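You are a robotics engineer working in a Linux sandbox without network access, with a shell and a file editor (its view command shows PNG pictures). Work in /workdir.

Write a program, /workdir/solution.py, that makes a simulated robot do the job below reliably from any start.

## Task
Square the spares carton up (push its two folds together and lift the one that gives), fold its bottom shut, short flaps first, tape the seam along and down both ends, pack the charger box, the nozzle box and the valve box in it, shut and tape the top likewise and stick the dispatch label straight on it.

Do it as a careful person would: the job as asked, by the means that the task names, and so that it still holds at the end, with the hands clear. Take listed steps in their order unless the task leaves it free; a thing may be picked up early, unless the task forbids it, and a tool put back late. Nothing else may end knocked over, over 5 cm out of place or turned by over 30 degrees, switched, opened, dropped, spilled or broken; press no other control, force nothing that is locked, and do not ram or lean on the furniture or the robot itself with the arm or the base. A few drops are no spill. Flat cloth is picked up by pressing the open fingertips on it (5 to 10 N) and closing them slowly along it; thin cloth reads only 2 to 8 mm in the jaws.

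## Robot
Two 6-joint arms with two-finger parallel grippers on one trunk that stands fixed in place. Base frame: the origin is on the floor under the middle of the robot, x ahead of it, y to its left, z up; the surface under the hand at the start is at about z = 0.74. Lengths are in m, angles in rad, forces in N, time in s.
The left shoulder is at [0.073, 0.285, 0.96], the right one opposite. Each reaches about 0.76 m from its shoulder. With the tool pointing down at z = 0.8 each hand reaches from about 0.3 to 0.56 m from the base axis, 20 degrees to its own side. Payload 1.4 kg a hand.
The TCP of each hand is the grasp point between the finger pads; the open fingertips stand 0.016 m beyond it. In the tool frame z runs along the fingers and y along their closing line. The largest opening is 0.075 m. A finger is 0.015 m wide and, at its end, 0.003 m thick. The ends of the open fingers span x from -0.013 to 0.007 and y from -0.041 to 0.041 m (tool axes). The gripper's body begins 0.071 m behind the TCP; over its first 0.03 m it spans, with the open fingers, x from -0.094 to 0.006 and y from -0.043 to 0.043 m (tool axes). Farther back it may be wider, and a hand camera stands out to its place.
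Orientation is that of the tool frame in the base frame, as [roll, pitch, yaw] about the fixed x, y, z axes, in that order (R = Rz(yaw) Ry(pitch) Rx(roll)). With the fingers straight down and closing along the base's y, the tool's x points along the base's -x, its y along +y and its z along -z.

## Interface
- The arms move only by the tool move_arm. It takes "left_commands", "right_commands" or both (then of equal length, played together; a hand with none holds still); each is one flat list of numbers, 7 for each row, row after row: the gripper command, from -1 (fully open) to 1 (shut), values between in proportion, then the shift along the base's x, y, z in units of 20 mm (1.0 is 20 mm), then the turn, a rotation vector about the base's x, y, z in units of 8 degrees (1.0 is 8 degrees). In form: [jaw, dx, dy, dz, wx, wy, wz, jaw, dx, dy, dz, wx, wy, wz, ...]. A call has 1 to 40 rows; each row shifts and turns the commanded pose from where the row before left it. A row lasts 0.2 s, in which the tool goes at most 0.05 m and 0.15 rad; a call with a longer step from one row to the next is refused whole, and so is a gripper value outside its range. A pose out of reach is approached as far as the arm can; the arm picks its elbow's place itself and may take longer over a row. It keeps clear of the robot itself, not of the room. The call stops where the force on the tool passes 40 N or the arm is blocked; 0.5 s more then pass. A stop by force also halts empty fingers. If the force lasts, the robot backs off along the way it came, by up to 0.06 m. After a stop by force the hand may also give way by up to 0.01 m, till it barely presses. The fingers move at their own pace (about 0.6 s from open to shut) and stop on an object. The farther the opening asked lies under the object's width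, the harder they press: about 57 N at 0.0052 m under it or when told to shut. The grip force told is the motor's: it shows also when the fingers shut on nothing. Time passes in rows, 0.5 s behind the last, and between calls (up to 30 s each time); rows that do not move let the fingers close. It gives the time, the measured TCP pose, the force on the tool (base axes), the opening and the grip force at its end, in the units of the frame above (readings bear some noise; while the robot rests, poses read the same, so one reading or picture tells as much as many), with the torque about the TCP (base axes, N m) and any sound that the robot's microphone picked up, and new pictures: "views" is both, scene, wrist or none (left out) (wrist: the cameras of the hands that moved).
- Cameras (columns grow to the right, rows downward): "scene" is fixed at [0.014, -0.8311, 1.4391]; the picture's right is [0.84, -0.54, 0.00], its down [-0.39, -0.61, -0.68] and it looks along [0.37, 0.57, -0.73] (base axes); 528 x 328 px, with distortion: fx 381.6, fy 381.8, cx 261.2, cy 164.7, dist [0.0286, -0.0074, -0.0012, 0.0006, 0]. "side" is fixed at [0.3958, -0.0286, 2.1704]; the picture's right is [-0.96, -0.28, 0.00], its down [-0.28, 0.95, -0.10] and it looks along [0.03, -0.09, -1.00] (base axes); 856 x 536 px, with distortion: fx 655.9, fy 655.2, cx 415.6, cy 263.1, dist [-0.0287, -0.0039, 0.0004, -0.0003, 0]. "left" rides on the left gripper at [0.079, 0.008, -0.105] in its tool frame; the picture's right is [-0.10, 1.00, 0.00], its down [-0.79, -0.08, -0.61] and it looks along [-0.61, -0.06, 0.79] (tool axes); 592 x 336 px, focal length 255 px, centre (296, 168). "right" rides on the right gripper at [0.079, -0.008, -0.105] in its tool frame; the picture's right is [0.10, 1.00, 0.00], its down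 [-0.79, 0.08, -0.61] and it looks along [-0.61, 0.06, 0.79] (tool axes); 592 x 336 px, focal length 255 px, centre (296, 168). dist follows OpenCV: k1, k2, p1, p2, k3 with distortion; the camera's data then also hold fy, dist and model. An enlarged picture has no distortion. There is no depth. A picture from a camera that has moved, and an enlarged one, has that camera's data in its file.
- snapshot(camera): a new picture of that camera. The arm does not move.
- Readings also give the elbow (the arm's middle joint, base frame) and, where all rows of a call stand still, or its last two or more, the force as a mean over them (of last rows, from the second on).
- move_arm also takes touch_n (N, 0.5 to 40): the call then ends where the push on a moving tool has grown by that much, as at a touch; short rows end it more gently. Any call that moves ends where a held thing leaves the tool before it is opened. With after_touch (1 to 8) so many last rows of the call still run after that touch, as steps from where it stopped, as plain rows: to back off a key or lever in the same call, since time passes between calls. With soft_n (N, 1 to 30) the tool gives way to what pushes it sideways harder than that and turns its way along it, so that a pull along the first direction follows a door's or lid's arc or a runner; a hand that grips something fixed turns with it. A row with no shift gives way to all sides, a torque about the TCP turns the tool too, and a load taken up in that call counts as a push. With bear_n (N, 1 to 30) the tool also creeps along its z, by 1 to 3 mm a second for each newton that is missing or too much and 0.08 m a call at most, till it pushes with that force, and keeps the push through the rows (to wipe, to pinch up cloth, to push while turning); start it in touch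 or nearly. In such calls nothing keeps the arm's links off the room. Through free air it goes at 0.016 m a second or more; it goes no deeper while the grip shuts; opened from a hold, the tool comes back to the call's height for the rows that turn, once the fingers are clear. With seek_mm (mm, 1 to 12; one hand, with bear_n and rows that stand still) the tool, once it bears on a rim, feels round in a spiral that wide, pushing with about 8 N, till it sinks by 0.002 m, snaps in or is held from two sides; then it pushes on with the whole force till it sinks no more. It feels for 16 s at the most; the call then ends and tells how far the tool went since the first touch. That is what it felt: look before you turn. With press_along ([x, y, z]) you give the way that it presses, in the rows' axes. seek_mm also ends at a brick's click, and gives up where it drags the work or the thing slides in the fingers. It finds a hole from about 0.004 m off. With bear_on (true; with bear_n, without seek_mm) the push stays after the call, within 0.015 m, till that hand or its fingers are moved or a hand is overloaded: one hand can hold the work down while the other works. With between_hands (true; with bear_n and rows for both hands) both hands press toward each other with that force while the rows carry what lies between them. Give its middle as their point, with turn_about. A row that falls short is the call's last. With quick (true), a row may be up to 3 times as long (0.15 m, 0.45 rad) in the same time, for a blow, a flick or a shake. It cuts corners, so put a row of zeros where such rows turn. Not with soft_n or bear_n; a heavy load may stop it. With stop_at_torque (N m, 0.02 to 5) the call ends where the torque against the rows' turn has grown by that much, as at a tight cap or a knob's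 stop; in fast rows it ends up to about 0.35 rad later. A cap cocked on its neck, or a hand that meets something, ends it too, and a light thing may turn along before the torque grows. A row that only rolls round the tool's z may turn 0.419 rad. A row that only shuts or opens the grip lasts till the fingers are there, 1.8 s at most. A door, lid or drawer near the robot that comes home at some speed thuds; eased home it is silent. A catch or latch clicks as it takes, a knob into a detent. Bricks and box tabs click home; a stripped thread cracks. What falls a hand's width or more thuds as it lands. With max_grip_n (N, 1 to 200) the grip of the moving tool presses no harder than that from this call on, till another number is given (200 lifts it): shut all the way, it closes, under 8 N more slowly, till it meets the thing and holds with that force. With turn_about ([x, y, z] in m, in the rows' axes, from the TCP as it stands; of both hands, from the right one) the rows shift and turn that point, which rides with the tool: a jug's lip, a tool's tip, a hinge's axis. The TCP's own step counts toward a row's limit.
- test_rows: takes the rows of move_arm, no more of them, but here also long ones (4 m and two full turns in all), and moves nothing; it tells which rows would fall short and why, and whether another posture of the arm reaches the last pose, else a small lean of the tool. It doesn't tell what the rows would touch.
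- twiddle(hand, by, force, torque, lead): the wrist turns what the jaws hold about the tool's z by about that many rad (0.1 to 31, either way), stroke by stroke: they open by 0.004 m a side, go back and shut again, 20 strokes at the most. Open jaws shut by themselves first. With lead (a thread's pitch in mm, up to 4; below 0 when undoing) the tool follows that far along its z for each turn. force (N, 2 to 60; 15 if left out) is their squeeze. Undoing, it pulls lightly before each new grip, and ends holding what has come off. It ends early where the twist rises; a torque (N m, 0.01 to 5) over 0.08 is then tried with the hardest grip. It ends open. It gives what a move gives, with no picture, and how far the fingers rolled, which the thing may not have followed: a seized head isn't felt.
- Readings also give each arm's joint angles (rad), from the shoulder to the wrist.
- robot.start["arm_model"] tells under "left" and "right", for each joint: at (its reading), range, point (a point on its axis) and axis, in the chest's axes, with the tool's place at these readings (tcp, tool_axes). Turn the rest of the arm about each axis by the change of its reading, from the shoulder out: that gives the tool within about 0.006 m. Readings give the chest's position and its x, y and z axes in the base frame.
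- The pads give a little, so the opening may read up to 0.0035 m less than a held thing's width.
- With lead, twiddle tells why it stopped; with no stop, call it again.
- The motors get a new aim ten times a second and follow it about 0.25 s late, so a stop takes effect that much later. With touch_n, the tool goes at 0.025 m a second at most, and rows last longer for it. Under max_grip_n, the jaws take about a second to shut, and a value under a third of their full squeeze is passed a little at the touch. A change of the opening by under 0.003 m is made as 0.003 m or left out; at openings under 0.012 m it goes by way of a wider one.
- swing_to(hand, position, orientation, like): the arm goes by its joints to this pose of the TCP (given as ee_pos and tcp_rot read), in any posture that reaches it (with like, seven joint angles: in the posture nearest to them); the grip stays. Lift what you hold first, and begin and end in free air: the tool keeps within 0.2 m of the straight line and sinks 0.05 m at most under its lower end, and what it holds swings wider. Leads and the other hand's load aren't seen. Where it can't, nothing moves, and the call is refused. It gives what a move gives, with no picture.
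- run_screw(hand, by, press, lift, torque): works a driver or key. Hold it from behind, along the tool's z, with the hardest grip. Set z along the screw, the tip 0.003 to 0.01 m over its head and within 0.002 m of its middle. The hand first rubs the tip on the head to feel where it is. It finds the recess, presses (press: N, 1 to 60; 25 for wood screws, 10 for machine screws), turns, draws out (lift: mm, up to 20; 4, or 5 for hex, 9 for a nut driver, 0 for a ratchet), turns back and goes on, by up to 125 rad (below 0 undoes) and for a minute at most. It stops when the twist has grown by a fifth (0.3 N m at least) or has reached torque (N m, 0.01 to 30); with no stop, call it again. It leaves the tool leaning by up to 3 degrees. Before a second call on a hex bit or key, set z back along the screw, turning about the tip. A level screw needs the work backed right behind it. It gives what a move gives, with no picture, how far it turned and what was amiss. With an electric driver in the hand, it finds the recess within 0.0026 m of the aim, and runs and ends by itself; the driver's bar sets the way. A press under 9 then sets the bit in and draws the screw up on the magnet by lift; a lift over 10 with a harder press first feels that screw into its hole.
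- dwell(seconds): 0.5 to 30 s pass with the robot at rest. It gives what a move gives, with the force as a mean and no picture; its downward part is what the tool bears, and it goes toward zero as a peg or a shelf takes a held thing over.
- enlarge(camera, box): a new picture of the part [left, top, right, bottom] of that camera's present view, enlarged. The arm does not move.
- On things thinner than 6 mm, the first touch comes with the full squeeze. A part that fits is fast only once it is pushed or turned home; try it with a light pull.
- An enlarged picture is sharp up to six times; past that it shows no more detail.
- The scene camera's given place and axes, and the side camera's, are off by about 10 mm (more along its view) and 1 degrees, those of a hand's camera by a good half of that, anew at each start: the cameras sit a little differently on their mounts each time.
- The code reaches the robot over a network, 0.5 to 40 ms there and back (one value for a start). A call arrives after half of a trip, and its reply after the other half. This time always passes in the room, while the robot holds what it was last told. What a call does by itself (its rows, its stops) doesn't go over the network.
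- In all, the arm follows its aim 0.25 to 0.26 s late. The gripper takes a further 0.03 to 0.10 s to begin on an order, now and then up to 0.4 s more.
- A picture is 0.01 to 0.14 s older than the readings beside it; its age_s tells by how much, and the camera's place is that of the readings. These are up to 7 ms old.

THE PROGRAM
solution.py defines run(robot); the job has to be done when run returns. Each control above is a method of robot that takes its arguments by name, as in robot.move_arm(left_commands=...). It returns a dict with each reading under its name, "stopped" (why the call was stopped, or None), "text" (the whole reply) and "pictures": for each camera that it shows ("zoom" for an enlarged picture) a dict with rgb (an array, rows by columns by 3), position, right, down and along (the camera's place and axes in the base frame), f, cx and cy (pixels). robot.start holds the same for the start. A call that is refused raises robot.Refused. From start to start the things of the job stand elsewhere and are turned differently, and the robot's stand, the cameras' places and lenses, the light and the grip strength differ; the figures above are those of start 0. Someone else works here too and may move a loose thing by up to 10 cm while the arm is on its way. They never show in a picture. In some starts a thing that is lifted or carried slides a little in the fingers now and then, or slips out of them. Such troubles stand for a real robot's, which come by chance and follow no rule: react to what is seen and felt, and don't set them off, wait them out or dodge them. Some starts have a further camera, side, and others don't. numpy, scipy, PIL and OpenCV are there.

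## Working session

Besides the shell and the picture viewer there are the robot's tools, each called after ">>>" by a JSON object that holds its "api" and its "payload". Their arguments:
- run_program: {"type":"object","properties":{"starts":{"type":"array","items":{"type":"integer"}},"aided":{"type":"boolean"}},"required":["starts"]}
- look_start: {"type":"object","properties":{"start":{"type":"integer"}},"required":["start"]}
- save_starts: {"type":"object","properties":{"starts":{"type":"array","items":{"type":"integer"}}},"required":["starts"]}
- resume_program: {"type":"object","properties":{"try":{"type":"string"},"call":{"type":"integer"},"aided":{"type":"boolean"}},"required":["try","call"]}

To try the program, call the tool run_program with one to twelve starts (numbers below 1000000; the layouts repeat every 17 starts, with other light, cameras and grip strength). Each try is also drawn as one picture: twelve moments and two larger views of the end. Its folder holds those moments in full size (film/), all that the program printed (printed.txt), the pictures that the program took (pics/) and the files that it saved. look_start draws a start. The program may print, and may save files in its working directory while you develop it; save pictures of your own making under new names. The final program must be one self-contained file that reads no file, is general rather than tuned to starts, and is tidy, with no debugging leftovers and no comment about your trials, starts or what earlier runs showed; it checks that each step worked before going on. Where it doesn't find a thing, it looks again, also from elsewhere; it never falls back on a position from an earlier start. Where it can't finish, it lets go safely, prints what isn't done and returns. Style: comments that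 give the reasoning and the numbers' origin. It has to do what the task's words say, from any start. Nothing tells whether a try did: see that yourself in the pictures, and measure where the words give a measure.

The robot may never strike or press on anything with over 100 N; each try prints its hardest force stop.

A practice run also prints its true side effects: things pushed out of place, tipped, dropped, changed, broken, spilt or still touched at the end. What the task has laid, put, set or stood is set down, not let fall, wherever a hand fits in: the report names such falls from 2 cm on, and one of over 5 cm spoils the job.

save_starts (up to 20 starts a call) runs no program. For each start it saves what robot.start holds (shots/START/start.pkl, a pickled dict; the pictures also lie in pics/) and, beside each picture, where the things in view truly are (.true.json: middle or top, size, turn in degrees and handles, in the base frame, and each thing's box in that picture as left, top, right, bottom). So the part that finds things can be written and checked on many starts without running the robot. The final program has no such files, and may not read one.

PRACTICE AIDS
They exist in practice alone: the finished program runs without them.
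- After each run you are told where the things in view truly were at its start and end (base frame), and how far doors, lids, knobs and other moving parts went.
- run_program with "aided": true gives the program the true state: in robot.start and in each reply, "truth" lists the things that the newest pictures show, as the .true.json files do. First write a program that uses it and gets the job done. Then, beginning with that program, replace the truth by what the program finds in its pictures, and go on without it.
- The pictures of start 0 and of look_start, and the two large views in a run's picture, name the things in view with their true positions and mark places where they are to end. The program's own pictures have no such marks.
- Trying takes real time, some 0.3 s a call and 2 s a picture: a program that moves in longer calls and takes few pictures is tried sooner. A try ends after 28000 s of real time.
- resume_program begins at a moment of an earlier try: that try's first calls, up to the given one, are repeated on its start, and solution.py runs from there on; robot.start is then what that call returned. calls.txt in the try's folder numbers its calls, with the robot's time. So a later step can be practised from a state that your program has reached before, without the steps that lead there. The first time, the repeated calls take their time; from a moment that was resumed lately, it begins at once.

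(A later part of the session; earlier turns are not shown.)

>>> {"api": "run_program", "payload": {"starts": [10,9,0,13], "aided": true}}

```text
start 10: the program ran to its end; ended at 55 s after 35 calls; force stops 0; side effects: none; picture: runs/044_start10/film.png
truly, at the start (base frame, m): spares carton middle [0.445, -0.135, 0.742], turned -90.0 degrees; charger box middle [0.581, 0.213, 0.76], turned -68.0 degrees; spares carton inside top [0.4, -0.135, 0.828], turned -90.0 degrees; nozzle box middle [0.454, 0.089, 0.756], turned -167.0 degrees; valve box middle [0.403, 0.227, 0.758], turned -20.0 degrees; dispatch label middle [0.58, 0.07, 0.815], turned -90.0 degrees; spares carton front bottom flap middle [0.351, -0.135, 0.742], turned to 0.0 degrees (shut 90.0, open 0.0); spares carton left bottom flap middle [0.355, -0.1, 0.749], turned to 0.0 degrees (shut 90.0, open 0.0); spares carton back bottom flap middle [0.351, -0.305, 0.752], turned to 0.0 degrees (shut 90.0, open 0.0); spares carton left wall middle [0.445, -0.1, 0.749], turned to 2.0 degrees (shut 90.0, open 0.0); spares carton back wall middle [0.445, -0.305, 0.752], turned to 178.0 degrees (shut 90.0, open 0.0); spares carton front top flap middle [0.539, -0.135, 0.742], turned to 0.0 degrees (shut 90.0, open 0.0); spares carton left top flap middle [0.535, -0.1, 0.749], turned to 0.0 degrees (shut 90.0, open 0.0); spares carton back top flap middle [0.539, -0.305, 0.752], turned to 0.0 degrees (shut 90.0, open 0.0); label feeder middle [0.606, 0.07, 0.777], turned -90.0 degrees; red tape gun middle [0.479, -0.576, 0.769], turned 10.0 degrees
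truly, at the end (base frame, m): spares carton middle [0.425, -0.109, 0.742], turned -91.0 degrees; charger box middle [0.581, 0.213, 0.76], turned -68.0 degrees; spares carton inside top [0.381, -0.108, 0.828], turned -91.0 degrees; nozzle box middle [0.454, 0.089, 0.756], turned -167.0 degrees; valve box middle [0.403, 0.227, 0.758], turned -20.0 degrees; dispatch label middle [0.58, 0.07, 0.815], turned -90.0 degrees; spares carton back bottom flap middle [0.33, -0.254, 0.831], turned to 0.0 degrees (shut 90.0, open 0.0); spares carton right bottom flap middle [0.333, -0.302, 0.785], turned to -0.0 degrees (shut 90.0, open 0.0); spares carton back wall middle [0.424, -0.255, 0.831], turned to 149.8 degrees (shut 90.0, open 0.0); spares carton left bottom flap middle [0.336, -0.06, 0.788], turned to -0.0 degrees (shut 90.0, open 0.0); spares carton back top flap middle [0.517, -0.257, 0.831], turned to 0.0 degrees (shut 90.0, open 0.0); spares carton left wall middle [0.426, -0.061, 0.788], turned to 30.2 degrees (shut 90.0, open 0.0); spares carton right top flap middle [0.513, -0.304, 0.785], turned to -0.0 degrees (shut 90.0, open 0.0); spares carton left top flap middle [0.516, -0.063, 0.787], turned to 1.3 degrees (shut 90.0, open 0.0); spares carton front bottom flap middle [0.332, -0.107, 0.742], turned to 0.1 degrees (shut 90.0, open 0.0); spares carton front top flap middle [0.519, -0.11, 0.742], turned to 0.2 degrees (shut 90.0, open 0.0)
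truly, parts that move: spares carton front bottom flap turns from 90 (shut) to 0 (open) degrees: 0 at the start, 0 to 0.1 on the way, 0.1 at the end; spares carton left bottom flap turns from 90 (shut) to 0 (open) degrees: 0 at the start, 0 to 0 on the way, -0 at the end; spares carton back bottom flap turns from 90 (shut) to 0 (open) degrees: 0 at the start, 0 to 0 on the way, 0 at the end; spares carton left wall turns from 90 (shut) to 0 (open) degrees: 2 at the start, 2 to 99.5 on the way, 30.2 at the end; spares carton back wall turns from 90 (shut) to 0 (open) degrees: 178 at the start, 80.5 to 178 on the way, 149.8 at the end; spares carton front top flap turns from 90 (shut) to 0 (open) degrees: 0 at the start, 0 to 0.2 on the way, 0.2 at the end; spares carton left top flap turns from 90 (shut) to 0 (open) degrees: 0 at the start, 0 to 2.4 on the way, 1.3 at the end; spares carton back top flap turns from 90 (shut) to 0 (open) degrees: 0 at the start, 0 to 0 on the way, 0 at the end

start 9: the program ran to its end; ended at 34 s after 20 calls; force stops 0; side effects: spares carton right is still touched; spares carton left is still touched; picture: runs/044_start9/film.png
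truly, at the start (base frame, m): spares carton middle [0.495, -0.235, 0.742], turned -90.0 degrees; charger box middle [0.421, 0.123, 0.76], turned 141.0 degrees; spares carton inside top [0.45, -0.235, 0.828], turned -90.0 degrees; nozzle box middle [0.486, 0.005, 0.756], turned 114.0 degrees; valve box middle [0.581, 0.149, 0.758], turned -85.0 degrees; dispatch label middle [0.63, -0.03, 0.815], turned -90.0 degrees; spares carton left bottom flap middle [0.405, -0.2, 0.749], turned to 0.0 degrees (shut 90.0, open 0.0); spares carton front bottom flap middle [0.401, -0.235, 0.742], turned to 0.0 degrees (shut 90.0, open 0.0); spares carton left wall middle [0.495, -0.2, 0.749], turned to 2.0 degrees (shut 90.0, open 0.0); spares carton back bottom flap middle [0.401, -0.405, 0.752], turned to 0.0 degrees (shut 90.0, open 0.0); spares carton right bottom flap middle [0.405, -0.44, 0.745], turned to -0.0 degrees (shut 90.0, open 0.0); spares carton back wall middle [0.495, -0.405, 0.752], turned to 178.0 degrees (shut 90.0, open 0.0); spares carton left top flap middle [0.585, -0.2, 0.749], turned to 0.0 degrees (shut 90.0, open 0.0); spares carton front top flap middle [0.589, -0.235, 0.742], turned to 0.0 degrees (shut 90.0, open 0.0); spares carton right wall middle [0.495, -0.44, 0.745], turned to 2.0 degrees (shut 90.0, open 0.0); spares carton back top flap middle [0.589, -0.405, 0.752], turned to 0.0 degrees (shut 90.0, open 0.0)
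truly, at the end (base frame, m): spares carton middle [0.518, -0.27, 0.793], turned -88.0 degrees; charger box middle [0.421, 0.123, 0.76], turned 141.0 degrees; spares carton inside top [0.472, -0.235, 0.871], turned -88.0 degrees; nozzle box middle [0.486, 0.005, 0.756], turned 114.0 degrees; valve box middle [0.581, 0.149, 0.758], turned -85.0 degrees; dispatch label middle [0.63, -0.03, 0.815], turned -90.0 degrees; spares carton left wall middle [0.517, -0.234, 0.785], turned to 3.2 degrees (shut 90.0, open 0.0); spares carton right wall middle [0.523, -0.454, 0.884], turned to 3.2 degrees (shut 90.0, open 0.0); spares carton left bottom flap middle [0.427, -0.237, 0.786], turned to 0.0 degrees (shut 90.0, open 0.0); spares carton right bottom flap middle [0.434, -0.456, 0.884], turned to -0.0 degrees (shut 90.0, open 0.0); spares carton back wall middle [0.522, -0.418, 0.877], turned to 176.8 degrees (shut 90.0, open 0.0); spares carton left top flap middle [0.607, -0.232, 0.785], turned to 0.0 degrees (shut 90.0, open 0.0); spares carton right top flap middle [0.613, -0.451, 0.883], turned to -0.0 degrees (shut 90.0, open 0.0); spares carton front bottom flap middle [0.424, -0.273, 0.793], turned to 0.0 degrees (shut 90.0, open 0.0); spares carton back bottom flap middle [0.429, -0.421, 0.877], turned to 0.0 degrees (shut 90.0, open 0.0); spares carton front top flap middle [0.612, -0.267, 0.792], turned to 0.0 degrees (shut 90.0, open 0.0)
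truly, parts that move: spares carton left bottom flap turns from 90 (shut) to 0 (open) degrees: 0 at the start, 0 to 0 on the way, 0 at the end; spares carton front bottom flap turns from 90 (shut) to 0 (open) degrees: 0 at the start, 0 to 0 on the way, 0 at the end; spares carton left wall turns from 90 (shut) to 0 (open) degrees: 2 at the start, 2 to 3.2 on the way, 3.2 at the end; spares carton back bottom flap turns from 90 (shut) to 0 (open) degrees: 0 at the start, 0 to 0 on the way, 0 at the end; spares carton right bottom flap turns from 90 (shut) to 0 (open) degrees: -0 at the start, -0 to -0 on the way, -0 at the end; spares carton back wall turns from 90 (shut) to 0 (open) degrees: 178 at the start, 176.8 to 178 on the way, 176.8 at the end; spares carton left top flap turns from 90 (shut) to 0 (open) degrees: 0 at the start, 0 to 0 on the way, 0 at the end; spares carton front top flap turns from 90 (shut) to 0 (open) degrees: 0 at the start, 0 to 0 on the way, 0 at the end

start 0: the program ran to its end; ended at 47 s after 35 calls; force stops 0; side effects: none; picture: runs/044_start0/film.png
truly, at the start (base frame, m): spares carton middle [0.322, -0.272, 0.742], turned -80.0 degrees; charger box middle [0.295, -0.054, 0.76], turned 86.0 degrees; spares carton inside top [0.278, -0.28, 0.828], turned -80.0 degrees; nozzle box middle [0.295, 0.219, 0.756], turned 100.0 degrees; valve box middle [0.3, 0.092, 0.758], turned -172.0 degrees; dispatch label middle [0.508, 0.052, 0.815], turned -117.0 degrees; spares carton left wall middle [0.316, -0.238, 0.749], turned to 2.0 degrees (shut 90.0, open 0.0); spares carton left bottom flap middle [0.227, -0.253, 0.749], turned to 0.0 degrees (shut 90.0, open 0.0); spares carton front bottom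 flap middle [0.23, -0.289, 0.742], turned to 0.0 degrees (shut 90.0, open 0.0); spares carton left top flap middle [0.405, -0.222, 0.749], turned to 0.0 degrees (shut 90.0, open 0.0); spares carton front top flap middle [0.415, -0.256, 0.742], turned to 0.0 degrees (shut 90.0, open 0.0); spares carton back wall middle [0.351, -0.44, 0.752], turned to 178.0 degrees (shut 90.0, open 0.0); spares carton back bottom flap middle [0.259, -0.456, 0.752], turned to 0.0 degrees (shut 90.0, open 0.0); spares carton back top flap middle [0.444, -0.424, 0.752], turned to 0.0 degrees (shut 90.0, open 0.0); spares carton right wall middle [0.357, -0.475, 0.745], turned to 2.0 degrees (shut 90.0, open 0.0); spares carton right bottom flap middle [0.269, -0.49, 0.745], turned to -0.0 degrees (shut 90.0, open 0.0)
truly, at the end (base frame, m): spares carton middle [0.322, -0.272, 0.742], turned -80.0 degrees; charger box middle [0.295, -0.054, 0.76], turned 86.0 degrees; spares carton inside top [0.278, -0.28, 0.828], turned -80.0 degrees; nozzle box middle [0.295, 0.219, 0.756], turned 100.0 degrees; valve box middle [0.3, 0.092, 0.758], turned -172.0 degrees; dispatch label middle [0.508, 0.052, 0.815], turned -117.0 degrees; spares carton right wall middle [0.357, -0.475, 0.745], turned to 2.0 degrees (shut 90.0, open 0.0); spares carton right bottom flap middle [0.269, -0.49, 0.745], turned to -0.0 degrees (shut 90.0, open 0.0); spares carton back wall middle [0.351, -0.44, 0.752], turned to 178.0 degrees (shut 90.0, open 0.0); spares carton back bottom flap middle [0.259, -0.456, 0.752], turned to 0.0 degrees (shut 90.0, open 0.0); spares carton back top flap middle [0.444, -0.424, 0.752], turned to 0.0 degrees (shut 90.0, open 0.0); red tape gun middle [0.475, -0.716, 0.769],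 turned 21.0 degrees; spares carton front bottom flap middle [0.23, -0.289, 0.742], turned to 0.0 degrees (shut 90.0, open 0.0); spares carton front top flap middle [0.415, -0.256, 0.742], turned to 0.0 degrees (shut 90.0, open 0.0); spares carton left wall middle [0.316, -0.238, 0.749], turned to 2.0 degrees (shut 90.0, open 0.0); spares carton left bottom flap middle [0.227, -0.253, 0.749], turned to 0.0 degrees (shut 90.0, open 0.0)
truly, parts that move: spares carton left wall turns from 90 (shut) to 0 (open) degrees: 2 at the start, 2 to 2 on the way, 2 at the end; spares carton left bottom flap turns from 90 (shut) to 0 (open) degrees: 0 at the start, 0 to 0 on the way, 0 at the end; spares carton front bottom flap turns from 90 (shut) to 0 (open) degrees: 0 at the start, 0 to 0 on the way, 0 at the end; spares carton left top flap turns from 90 (shut) to 0 (open) degrees: 0 at the start, 0 to 0 on the way, 0 at the end; spares carton front top flap turns from 90 (shut) to 0 (open) degrees: 0 at the start, 0 to 0 on the way, 0 at the end; spares carton back wall turns from 90 (shut) to 0 (open) degrees: 178 at the start, 178 to 178 on the way, 178 at the end; spares carton back bottom flap turns from 90 (shut) to 0 (open) degrees: 0 at the start, 0 to 0 on the way, 0 at the end; spares carton back top flap turns from 90 (shut) to 0 (open) degrees: 0 at the start, 0 to 0 on the way, 0 at the end

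start 13: the program ran to its end; ended at 53 s after 35 calls; force stops 0; side effects: none; picture: runs/044_start13/film.png
truly, at the start (base frame, m): spares carton middle [0.416, -0.183, 0.742], turned -78.0 degrees; charger box middle [0.542, 0.272, 0.76], turned 33.0 degrees; spares carton inside top [0.373, -0.193, 0.828], turned -78.0 degrees; nozzle box middle [0.34, 0.076, 0.756], turned -5.0 degrees; valve box middle [0.349, 0.194, 0.758], turned 171.0 degrees; dispatch label middle [0.598, 0.122, 0.815], turned -84.0 degrees; spares carton left bottom flap middle [0.321, -0.168, 0.749], turned to 0.0 degrees (shut 90.0, open 0.0); spares carton front bottom flap middle [0.325, -0.203, 0.742], turned to 0.0 degrees (shut 90.0, open 0.0); spares carton left wall middle [0.409, -0.149, 0.749], turned to 2.0 degrees (shut 90.0, open 0.0); spares carton left top flap middle [0.497, -0.13, 0.749], turned to 0.0 degrees (shut 90.0, open 0.0); spares carton back bottom flap middle [0.36, -0.369, 0.752], turned to 0.0 degrees (shut 90.0, open 0.0); spares carton front top flap middle [0.508, -0.164, 0.742], turned to 0.0 degrees (shut 90.0, open 0.0); spares carton back wall middle [0.452, -0.349, 0.752], turned to 178.0 degrees (shut 90.0, open 0.0); spares carton right bottom flap middle [0.371, -0.403, 0.745], turned to -0.0 degrees (shut 90.0, open 0.0); spares carton right wall middle [0.459, -0.384, 0.745], turned to 2.0 degrees (shut 90.0, open 0.0); spares carton back top flap middle [0.543, -0.33, 0.752], turned to 0.0 degrees (shut 90.0, open 0.0)
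truly, at the end (base frame, m): spares carton middle [0.366, -0.054, 0.742], turned -80.0 degrees; charger box middle [0.542, 0.272, 0.76], turned 33.0 degrees; spares carton inside top [0.322, -0.062, 0.828], turned -80.0 degrees; nozzle box middle [0.336, 0.088, 0.756], turned 10.0 degrees; valve box middle [0.349, 0.194, 0.758], turned 171.0 degrees; dispatch label middle [0.598, 0.122, 0.815], turned -84.0 degrees; spares carton back bottom flap middle [0.3, -0.219, 0.823], turned to 0.1 degrees (shut 90.0, open 0.0); spares carton right bottom flap middle [0.312, -0.263, 0.781], turned to 0.0 degrees (shut 90.0, open 0.0); spares carton back wall middle [0.392, -0.203, 0.824], turned to 152.7 degrees (shut 90.0, open 0.0); spares carton right wall middle [0.4, -0.247, 0.781], turned to 27.3 degrees (shut 90.0, open 0.0); spares carton left wall middle [0.358, -0.009, 0.784], turned to 27.3 degrees (shut 90.0, open 0.0); spares carton left bottom flap middle [0.269, -0.025, 0.784], turned to 0.0 degrees (shut 90.0, open 0.0); spares carton back top flap middle [0.485, -0.186, 0.823], turned to 0.1 degrees (shut 90.0, open 0.0); spares carton left top flap middle [0.446, 0.006, 0.784], turned to 0.0 degrees (shut 90.0, open 0.0); spares carton right top flap middle [0.489, -0.231, 0.781], turned to -0.0 degrees (shut 90.0, open 0.0); spares carton front bottom flap middle [0.273, -0.07, 0.743], turned to 1.1 degrees (shut 90.0, open 0.0)
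truly, parts that move: spares carton left bottom flap turns from 90 (shut) to 0 (open) degrees: 0 at the start, 0 to 0 on the way, 0 at the end; spares carton front bottom flap turns from 90 (shut) to 0 (open) degrees: 0 at the start, 0 to 1.2 on the way, 1.1 at the end; spares carton left wall turns from 90 (shut) to 0 (open) degrees: 2 at the start, 2 to 95.8 on the way, 27.3 at the end; spares carton left top flap turns from 90 (shut) to 0 (open) degrees: 0 at the start, 0 to 0 on the way, 0 at the end; spares carton back bottom flap turns from 90 (shut) to 0 (open) degrees: 0 at the start, 0 to 0.1 on the way, 0.1 at the end; spares carton front top flap turns from 90 (shut) to 0 (open) degrees: 0 at the start, 0 to 0.9 on the way, 0.9 at the end; spares carton back wall turns from 90 (shut) to 0 (open) degrees: 178 at the start, 84.2 to 178 on the way, 152.7 at the end; spares carton right bottom flap turns from 90 (shut) to 0 (open) degrees: -0 at the start, -0 to -0 on the way, 0 at the end
```

```bash
cd /workdir; dev/L
```

```text
== 044_start0
[1 0s] plan [ 0.04 15.   40.   10.  ] 0.675 | sh 2.0 wall(0.322,-0.272,0.742) yaw -80 tilt 0 |
[9 16s] (0, 5, 0, 0) 0.464 | sh 2.0 wall(0.322,-0.272,0.742) yaw -80 tilt 0 | l miss[22 19 79] felt[  7 -17 -23] r miss[  3 -24  19] felt[ 3  5 -8]
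[11 17s] (10, 10, 0, 0) 0.453 | sh 2.0 wall(0.322,-0.272,0.742) yaw -80 tilt 0 | l miss[22 19 79] felt[  8 -22 -25] r miss[ -2 -16   5] felt[ 2 10 -4]
[13 18s] (10, 10, 0, 0) 0.422 | sh 2.0 wall(0.322,-0.272,0.742) yaw -80 tilt 0 | l miss[22 19 79] felt[  8 -22 -25] r miss[-18  13   9] felt[ 3  7 -9]
[15 21s] (35, 8, 0, 0) 0.399 | sh 2.0 wall(0.322,-0.272,0.742) yaw -80 tilt 0 | l miss[23 20 79] felt[  8 -20 -24] r miss[-11   7  -1] felt[ 4  5 -5]
[17 23s] (65, 3, 0, 0) 0.384 | sh 2.0 wall(0.322,-0.272,0.742) yaw -80 tilt 0 | l miss[39 36 91] felt[  7 -18 -19] r miss[  5 -33   2] felt[ 5  7 -8]
[19 24s] (65, 3, 0, 1) 0.425 | sh 2.0 wall(0.322,-0.272,0.742) yaw -80 tilt 0 | l miss[26 69 59] felt[ 14 -28 -26] r miss[  9 -35   5] felt[ 4  6 -8]
[21 27s] (102, 1.5, 0, 1) 0.332 | sh 2.0 wall(0.322,-0.272,0.742) yaw -80 tilt 0 | l miss[32 64 71] felt[ 15 -28 -28] r miss[ 10 -43   1] felt[  7  10 -12]
[23 29s] left off | sh 2.0 wall(0.322,-0.272,0.742) yaw -80 tilt 0 | r miss[ 11 -44   1] felt[  6   9 -12]
[26 39s] (142, 2, 0, 1) 0.848 | sh 2.0 wall(0.322,-0.272,0.742) yaw -80 tilt 0 | r miss[  2 -42   6] felt[ 11  17 -27]
[28 43s] (75, 0, 0.03, 1) 1.023 | sh 2.0 wall(0.322,-0.272,0.742) yaw -80 tilt 0 |
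[35 46s] refit carton x 0.347 y -0.340 yaw -81 shear 53 (0.39 127) | sh 2.0 wall(0.322,-0.272,0.742) yaw -80 tilt 0
[35 46s] DONE square
[35 46s] cpu 3
== 044_start10
[1 0s] plan [ 0.1 25.  25.  10. ] 1 | sh 2.0 wall(0.445,-0.135,0.742) yaw -90 tilt 0 |
[9 17s] (0, 5, 0, 0) 0.414 | sh 2.0 wall(0.445,-0.128,0.742) yaw -90 tilt 0 | l miss[ 1 -1  1] felt[ 0 -4 -4] r miss[ 0  6 -1] felt[0 4 0]
[11 19s] (10, 10, 0, 0) 0.408 | sh 2.0 wall(0.442,-0.128,0.745) yaw -91 tilt 1 | l miss[ 0 -3  1] felt[ 0 -9 -7] r miss[-12   8  -9] felt[1 9 3]
[13 21s] (10, 10, 0, 0) 0.407 | sh 6.6 wall(0.441,-0.128,0.742) yaw -92 tilt 0 | l miss[ 0 -3  1] felt[ 0 -9 -7] r miss[-14   9  -5] felt[1 9 1]
[15 24s] (35, 8, 0, 0) 0.405 | sh 6.6 wall(0.445,-0.126,0.761) yaw -90 tilt 9 | l miss[ 0 -3  1] felt[ 0 -8 -6] r miss[ -3 -10  -5] felt[ 0 10  2]
[17 27s] (65, 3, 0, 0) 0.397 | sh 28 wall(0.453,-0.123,0.764) yaw -86 tilt 10 | l miss[ 2  7 -9] felt[-2 -3  3] r miss[ 22 -45   7] felt[-1 11 -1]
[19 29s] (65, 3, 0, 1) 0.349 | sh 63 wall(0.442,-0.225,0.743) yaw -90 tilt 1 | l miss[-1  7 -8] felt[ 0 -4  1] r miss[-3  3  3] felt[ 1  3 -2]
[21 32s] (102, 1.5, 0, 1) 0.264 | sh 100 wall(0.442,-0.225,0.744) yaw -89 tilt 1 | l miss[ -1   1 -10] felt[-1  1  3] r miss[-3 -4 -7] felt[ 0  2 -1]
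[23 34s] left off | sh 78 wall(0.429,-0.172,0.743) yaw -85 tilt 0 | r miss[-4  0 -9] felt[-1  1  1]
[26 43s] (142, 2, 0, 1) 0.653 | sh 87 t 2.4,-0,0,0 wall(0.426,-0.110,0.742) yaw -90 tilt 0 | r miss[-7  1 -1] felt[ 2  3 -4]
[28 46s] (75, 0, 0.03, 1) 0.819 | sh 30 t 1.3,-0,0,0 wall(0.425,-0.109,0.742) yaw -91 tilt 0 |
[35 55s] refit carton x 0.415 y -0.170 yaw -90 shear 40 (0.36 161) | sh 30 t 1.3,-0,0,0 wall(0.425,-0.109,0.742) yaw -91 tilt 0
[35 55s] DONE square
[35 55s] cpu 3
== 044_start13
[1 0s] plan [ 0.02 35.   10.   10.  ] 0.94 | sh 2.0 wall(0.416,-0.183,0.742) yaw -78 tilt 0 |
[9 17s] (0, 5, 0, 0) 0.415 | sh 2.0 wall(0.416,-0.179,0.742) yaw -78 tilt 0 | l miss[ 2 -1  1] felt[ 1 -4 -4] r miss[-3  4 -4] felt[-1  5  1]
[11 18s] (10, 10, 0, 0) 0.41 | sh 2.0 wall(0.414,-0.179,0.745) yaw -80 tilt 1 | l miss[ 2 -2  2] felt[ 2 -9 -7] r miss[-12   4 -12] felt[-1 10  4]
[13 21s] (10, 10, 0, 0) 0.408 | sh 8.7 wall(0.414,-0.179,0.742) yaw -80 tilt 0 | l miss[ 3 -2  2] felt[ 2 -9 -8] r miss[-14   5  -2] felt[ 0  9 -1]
[15 24s] (35, 8, 0, 0) 0.403 | sh 20 wall(0.416,-0.178,0.750) yaw -79 tilt 4 | l miss[ 3 -2  2] felt[ 1 -8 -7] r miss[-3 -9 -7] felt[-1  9  3]
[17 26s] (65, 3, 0, 0) 0.343 | sh 64 wall(0.417,-0.179,0.742) yaw -79 tilt 0 | l miss[ 2  4 -9] felt[-1 -2  3] r miss[-1  2 -7] felt[-1  2  3]
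[19 27s] (65, 3, 0, 1) 0.337 | sh 68 wall(0.418,-0.201,0.747) yaw -79 tilt 1 | l miss[ 0  1 -2] felt[ 0 -2  2] r miss[-5  6 -2] felt[0 2 0]
[21 30s] (102, 1.5, 0, 1) 0.266 | sh 96 wall(0.417,-0.189,0.750) yaw -79 tilt 3 | l miss[  1   6 -10] felt[-1 -1  2] r miss[ -2  -3 -10] felt[0 2 1]
[23 32s] left off | sh 60 t 0,-0,1,0 wall(0.373,-0.096,0.743) yaw -79 tilt 0 | r miss[ -3  -1 -10] felt[-1  1  2]
[26 41s] (142, 2, 0, 1) 0.621 | sh 75 b -,0,1.1,0 t 0,-0,1,0 wall(0.364,-0.055,0.742) yaw -81 tilt 0 | r miss[-9  3 -4] felt[ 1  2 -2]
[28 45s] (75, 0, 0.03, 1) 0.798 | sh 27 b -,0,1.1,0 t -,-0,1,0 wall(0.366,-0.054,0.742) yaw -80 tilt 0 |
[35 53s] refit carton x 0.381 y -0.174 yaw -80 shear 45 (0.26 105) | sh 27 b 0,0,1.1,0 t 0,-0,1,0 wall(0.366,-0.054,0.742) yaw -80 tilt 0
[35 53s] DONE square
[35 53s] cpu 3
== 044_start9
[1 0s] plan [ 0.1 25.  25.  25. ] 0.876 | sh 2.0 wall(0.495,-0.235,0.742) yaw -90 tilt 0 |
[9 19s] (0, 5, 0, 0) 0.424 | sh 2.0 wall(0.495,-0.235,0.742) yaw -90 tilt 0 | l miss[-1 -1 -1] felt[ 0 -4 -4] r miss[ 5 -4  2] felt[-1  6  1]
[11 20s] (10, 10, 0, 0) 0.407 | sh 2.0 wall(0.492,-0.225,0.742) yaw -92 tilt 0 | l miss[-2 -3 -1] felt[ 0 -9 -7] r miss[ -8   9 -15] felt[-1  9  5]
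[13 23s] (10, 10, 0, 0) 0.406 | sh 3.2 wall(0.492,-0.225,0.742) yaw -92 tilt 0 | l miss[-2 -3 -1] felt[ 0 -9 -7] r miss[-10   9 -13] felt[0 9 3]
[15 26s] (35, 8, 0, 0) 0.406 | sh 3.2 wall(0.495,-0.223,0.763) yaw -90 tilt 10 | l miss[-2 -2 -1] felt[ 0 -7 -6] r miss[  2 -10  -6] felt[-2  9  4]
[17 28s] (65, 3, 0, 0) 0.407 | sh 3.2 wall(0.500,-0.207,0.784) yaw -88 tilt 21 | l miss[ -1  15 -11] felt[ 0 -4  1] r miss[ 20 -46  13] felt[-3  9  1]
[19 31s] (65, 3, 0, 1) 0.407 | sh 3.2 wall(0.509,-0.274,0.782) yaw -93 tilt 19 | l miss[ 17  46 -12] felt[  2 -12  -4] r miss[  7 -17   8] felt[-1  5  0]
[20 34s]    [] stopped in row 10 (right hand): the arm was blocked (hand on something outside); the commanded pose is now the measured one
[20 34s] TROUBLE a move was stopped: stopped in row 10 (right hand): the arm was blocked (hand on something outside); the commanded pose is now the measured one ['square:1263', 'go:1245', 'move:359', 'play:334']
[20 34s] cpu 1
```

View /workdir/runs/044_start0/film.png

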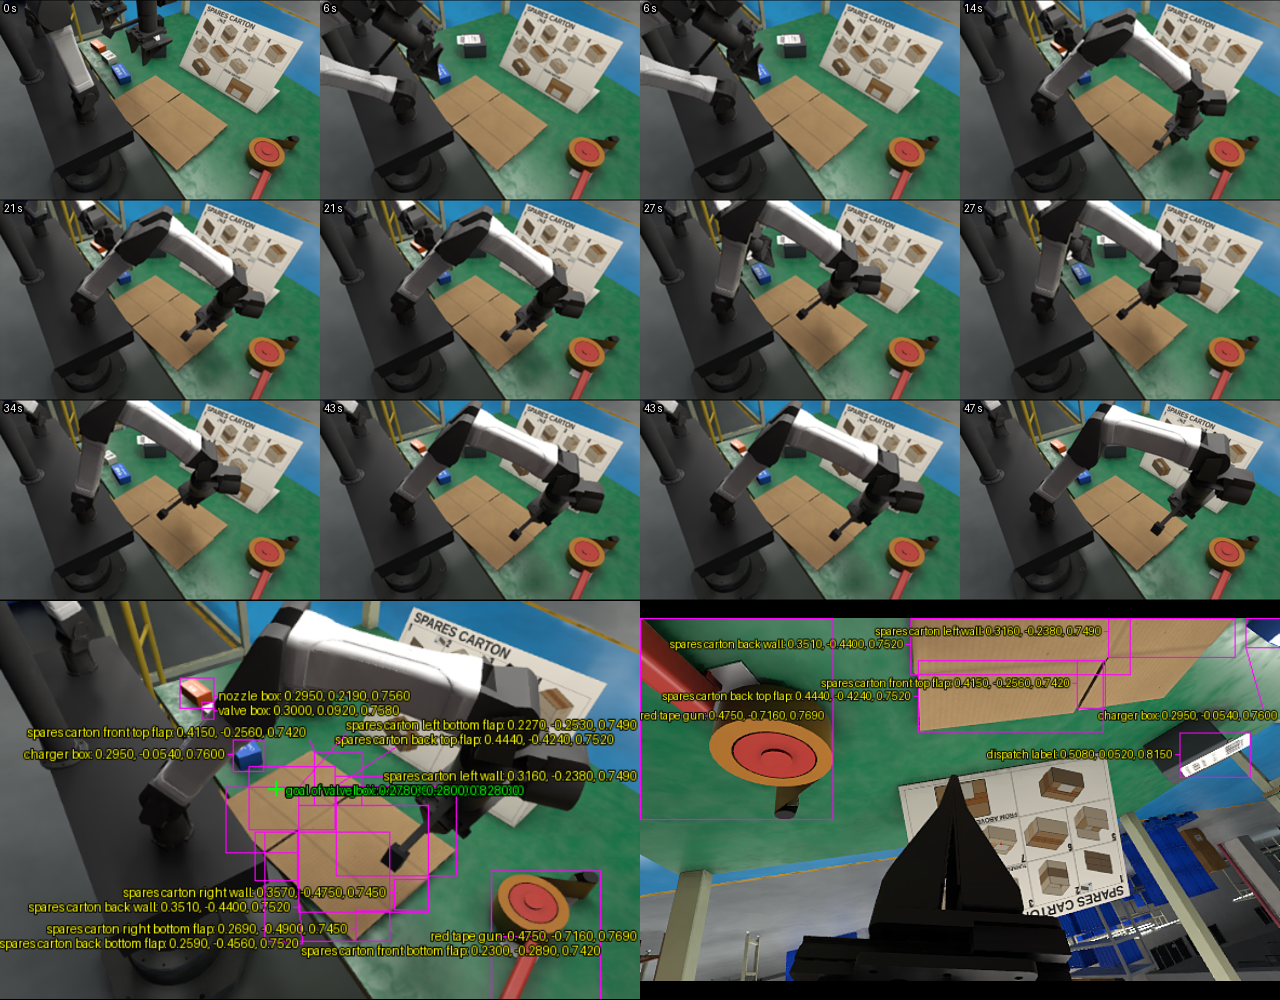

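```bash
cd /workdir; head -12 runs/044_start0/calls.txt; ls runs/044_start0 runs/044_start0/film | head -40
```

```text
1 0.7 s snapshot
2 3.8 s move_arm
3 6.2 s move_arm
4 10.1 s move_arm
5 13.7 s move_arm
6 14.5 s move_arm
7 15.2 s move_arm
8 15.9 s move_arm
9 16.0 s snapshot
10 16.8 s move_arm
11 16.8 s snapshot
12 17.6 s move_arm
runs/044_start0:
calls.txt
film
film.png
fit_35.pkl
job_src.txt
log.txt
pics
printed.txt
solution.py
state_35.pkl

runs/044_start0/film:
00_0s.png
01_6s.png
02_6s.png
03_14s.png
04_21s.png
05_21s.png
06_27s.png
07_27s.png
08_34s.png
09_43s.png
10_43s.png
11_47s.png
```

```bash
cd /workdir; ls; wc -l src/*.py dev/*.py
```

```text
dev
pics
runs
shots
solution.py
src
start0
   106 src/a_base.py
   345 src/b_arm.py
   251 src/c_vision.py
   152 src/d_things.py
   234 src/e_look.py
   184 src/f_square.py
   148 dev/base.py
    45 dev/calfit.py
    43 dev/calfit2.py
    52 dev/camfit.py
    17 dev/dry.py
    21 dev/fake.py
    26 dev/fiterr.py
    33 dev/fitkin.py
    29 dev/geom.py
    96 dev/h.py
    38 dev/kin.py
    26 dev/layouts.py
    23 dev/off.py
    17 dev/ortho.py
   255 dev/rig2.py
    23 dev/search1.py
    24 dev/search2.py
    25 dev/search3.py
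    23 dev/search4.py
    30 dev/search5.py
    23 dev/search6.py
    12 dev/search7.py
    14 dev/sheet.py
    27 dev/sph.py
    16 dev/survey.py
    12 dev/t1.py
    13 dev/t2.py
  2383 total
```

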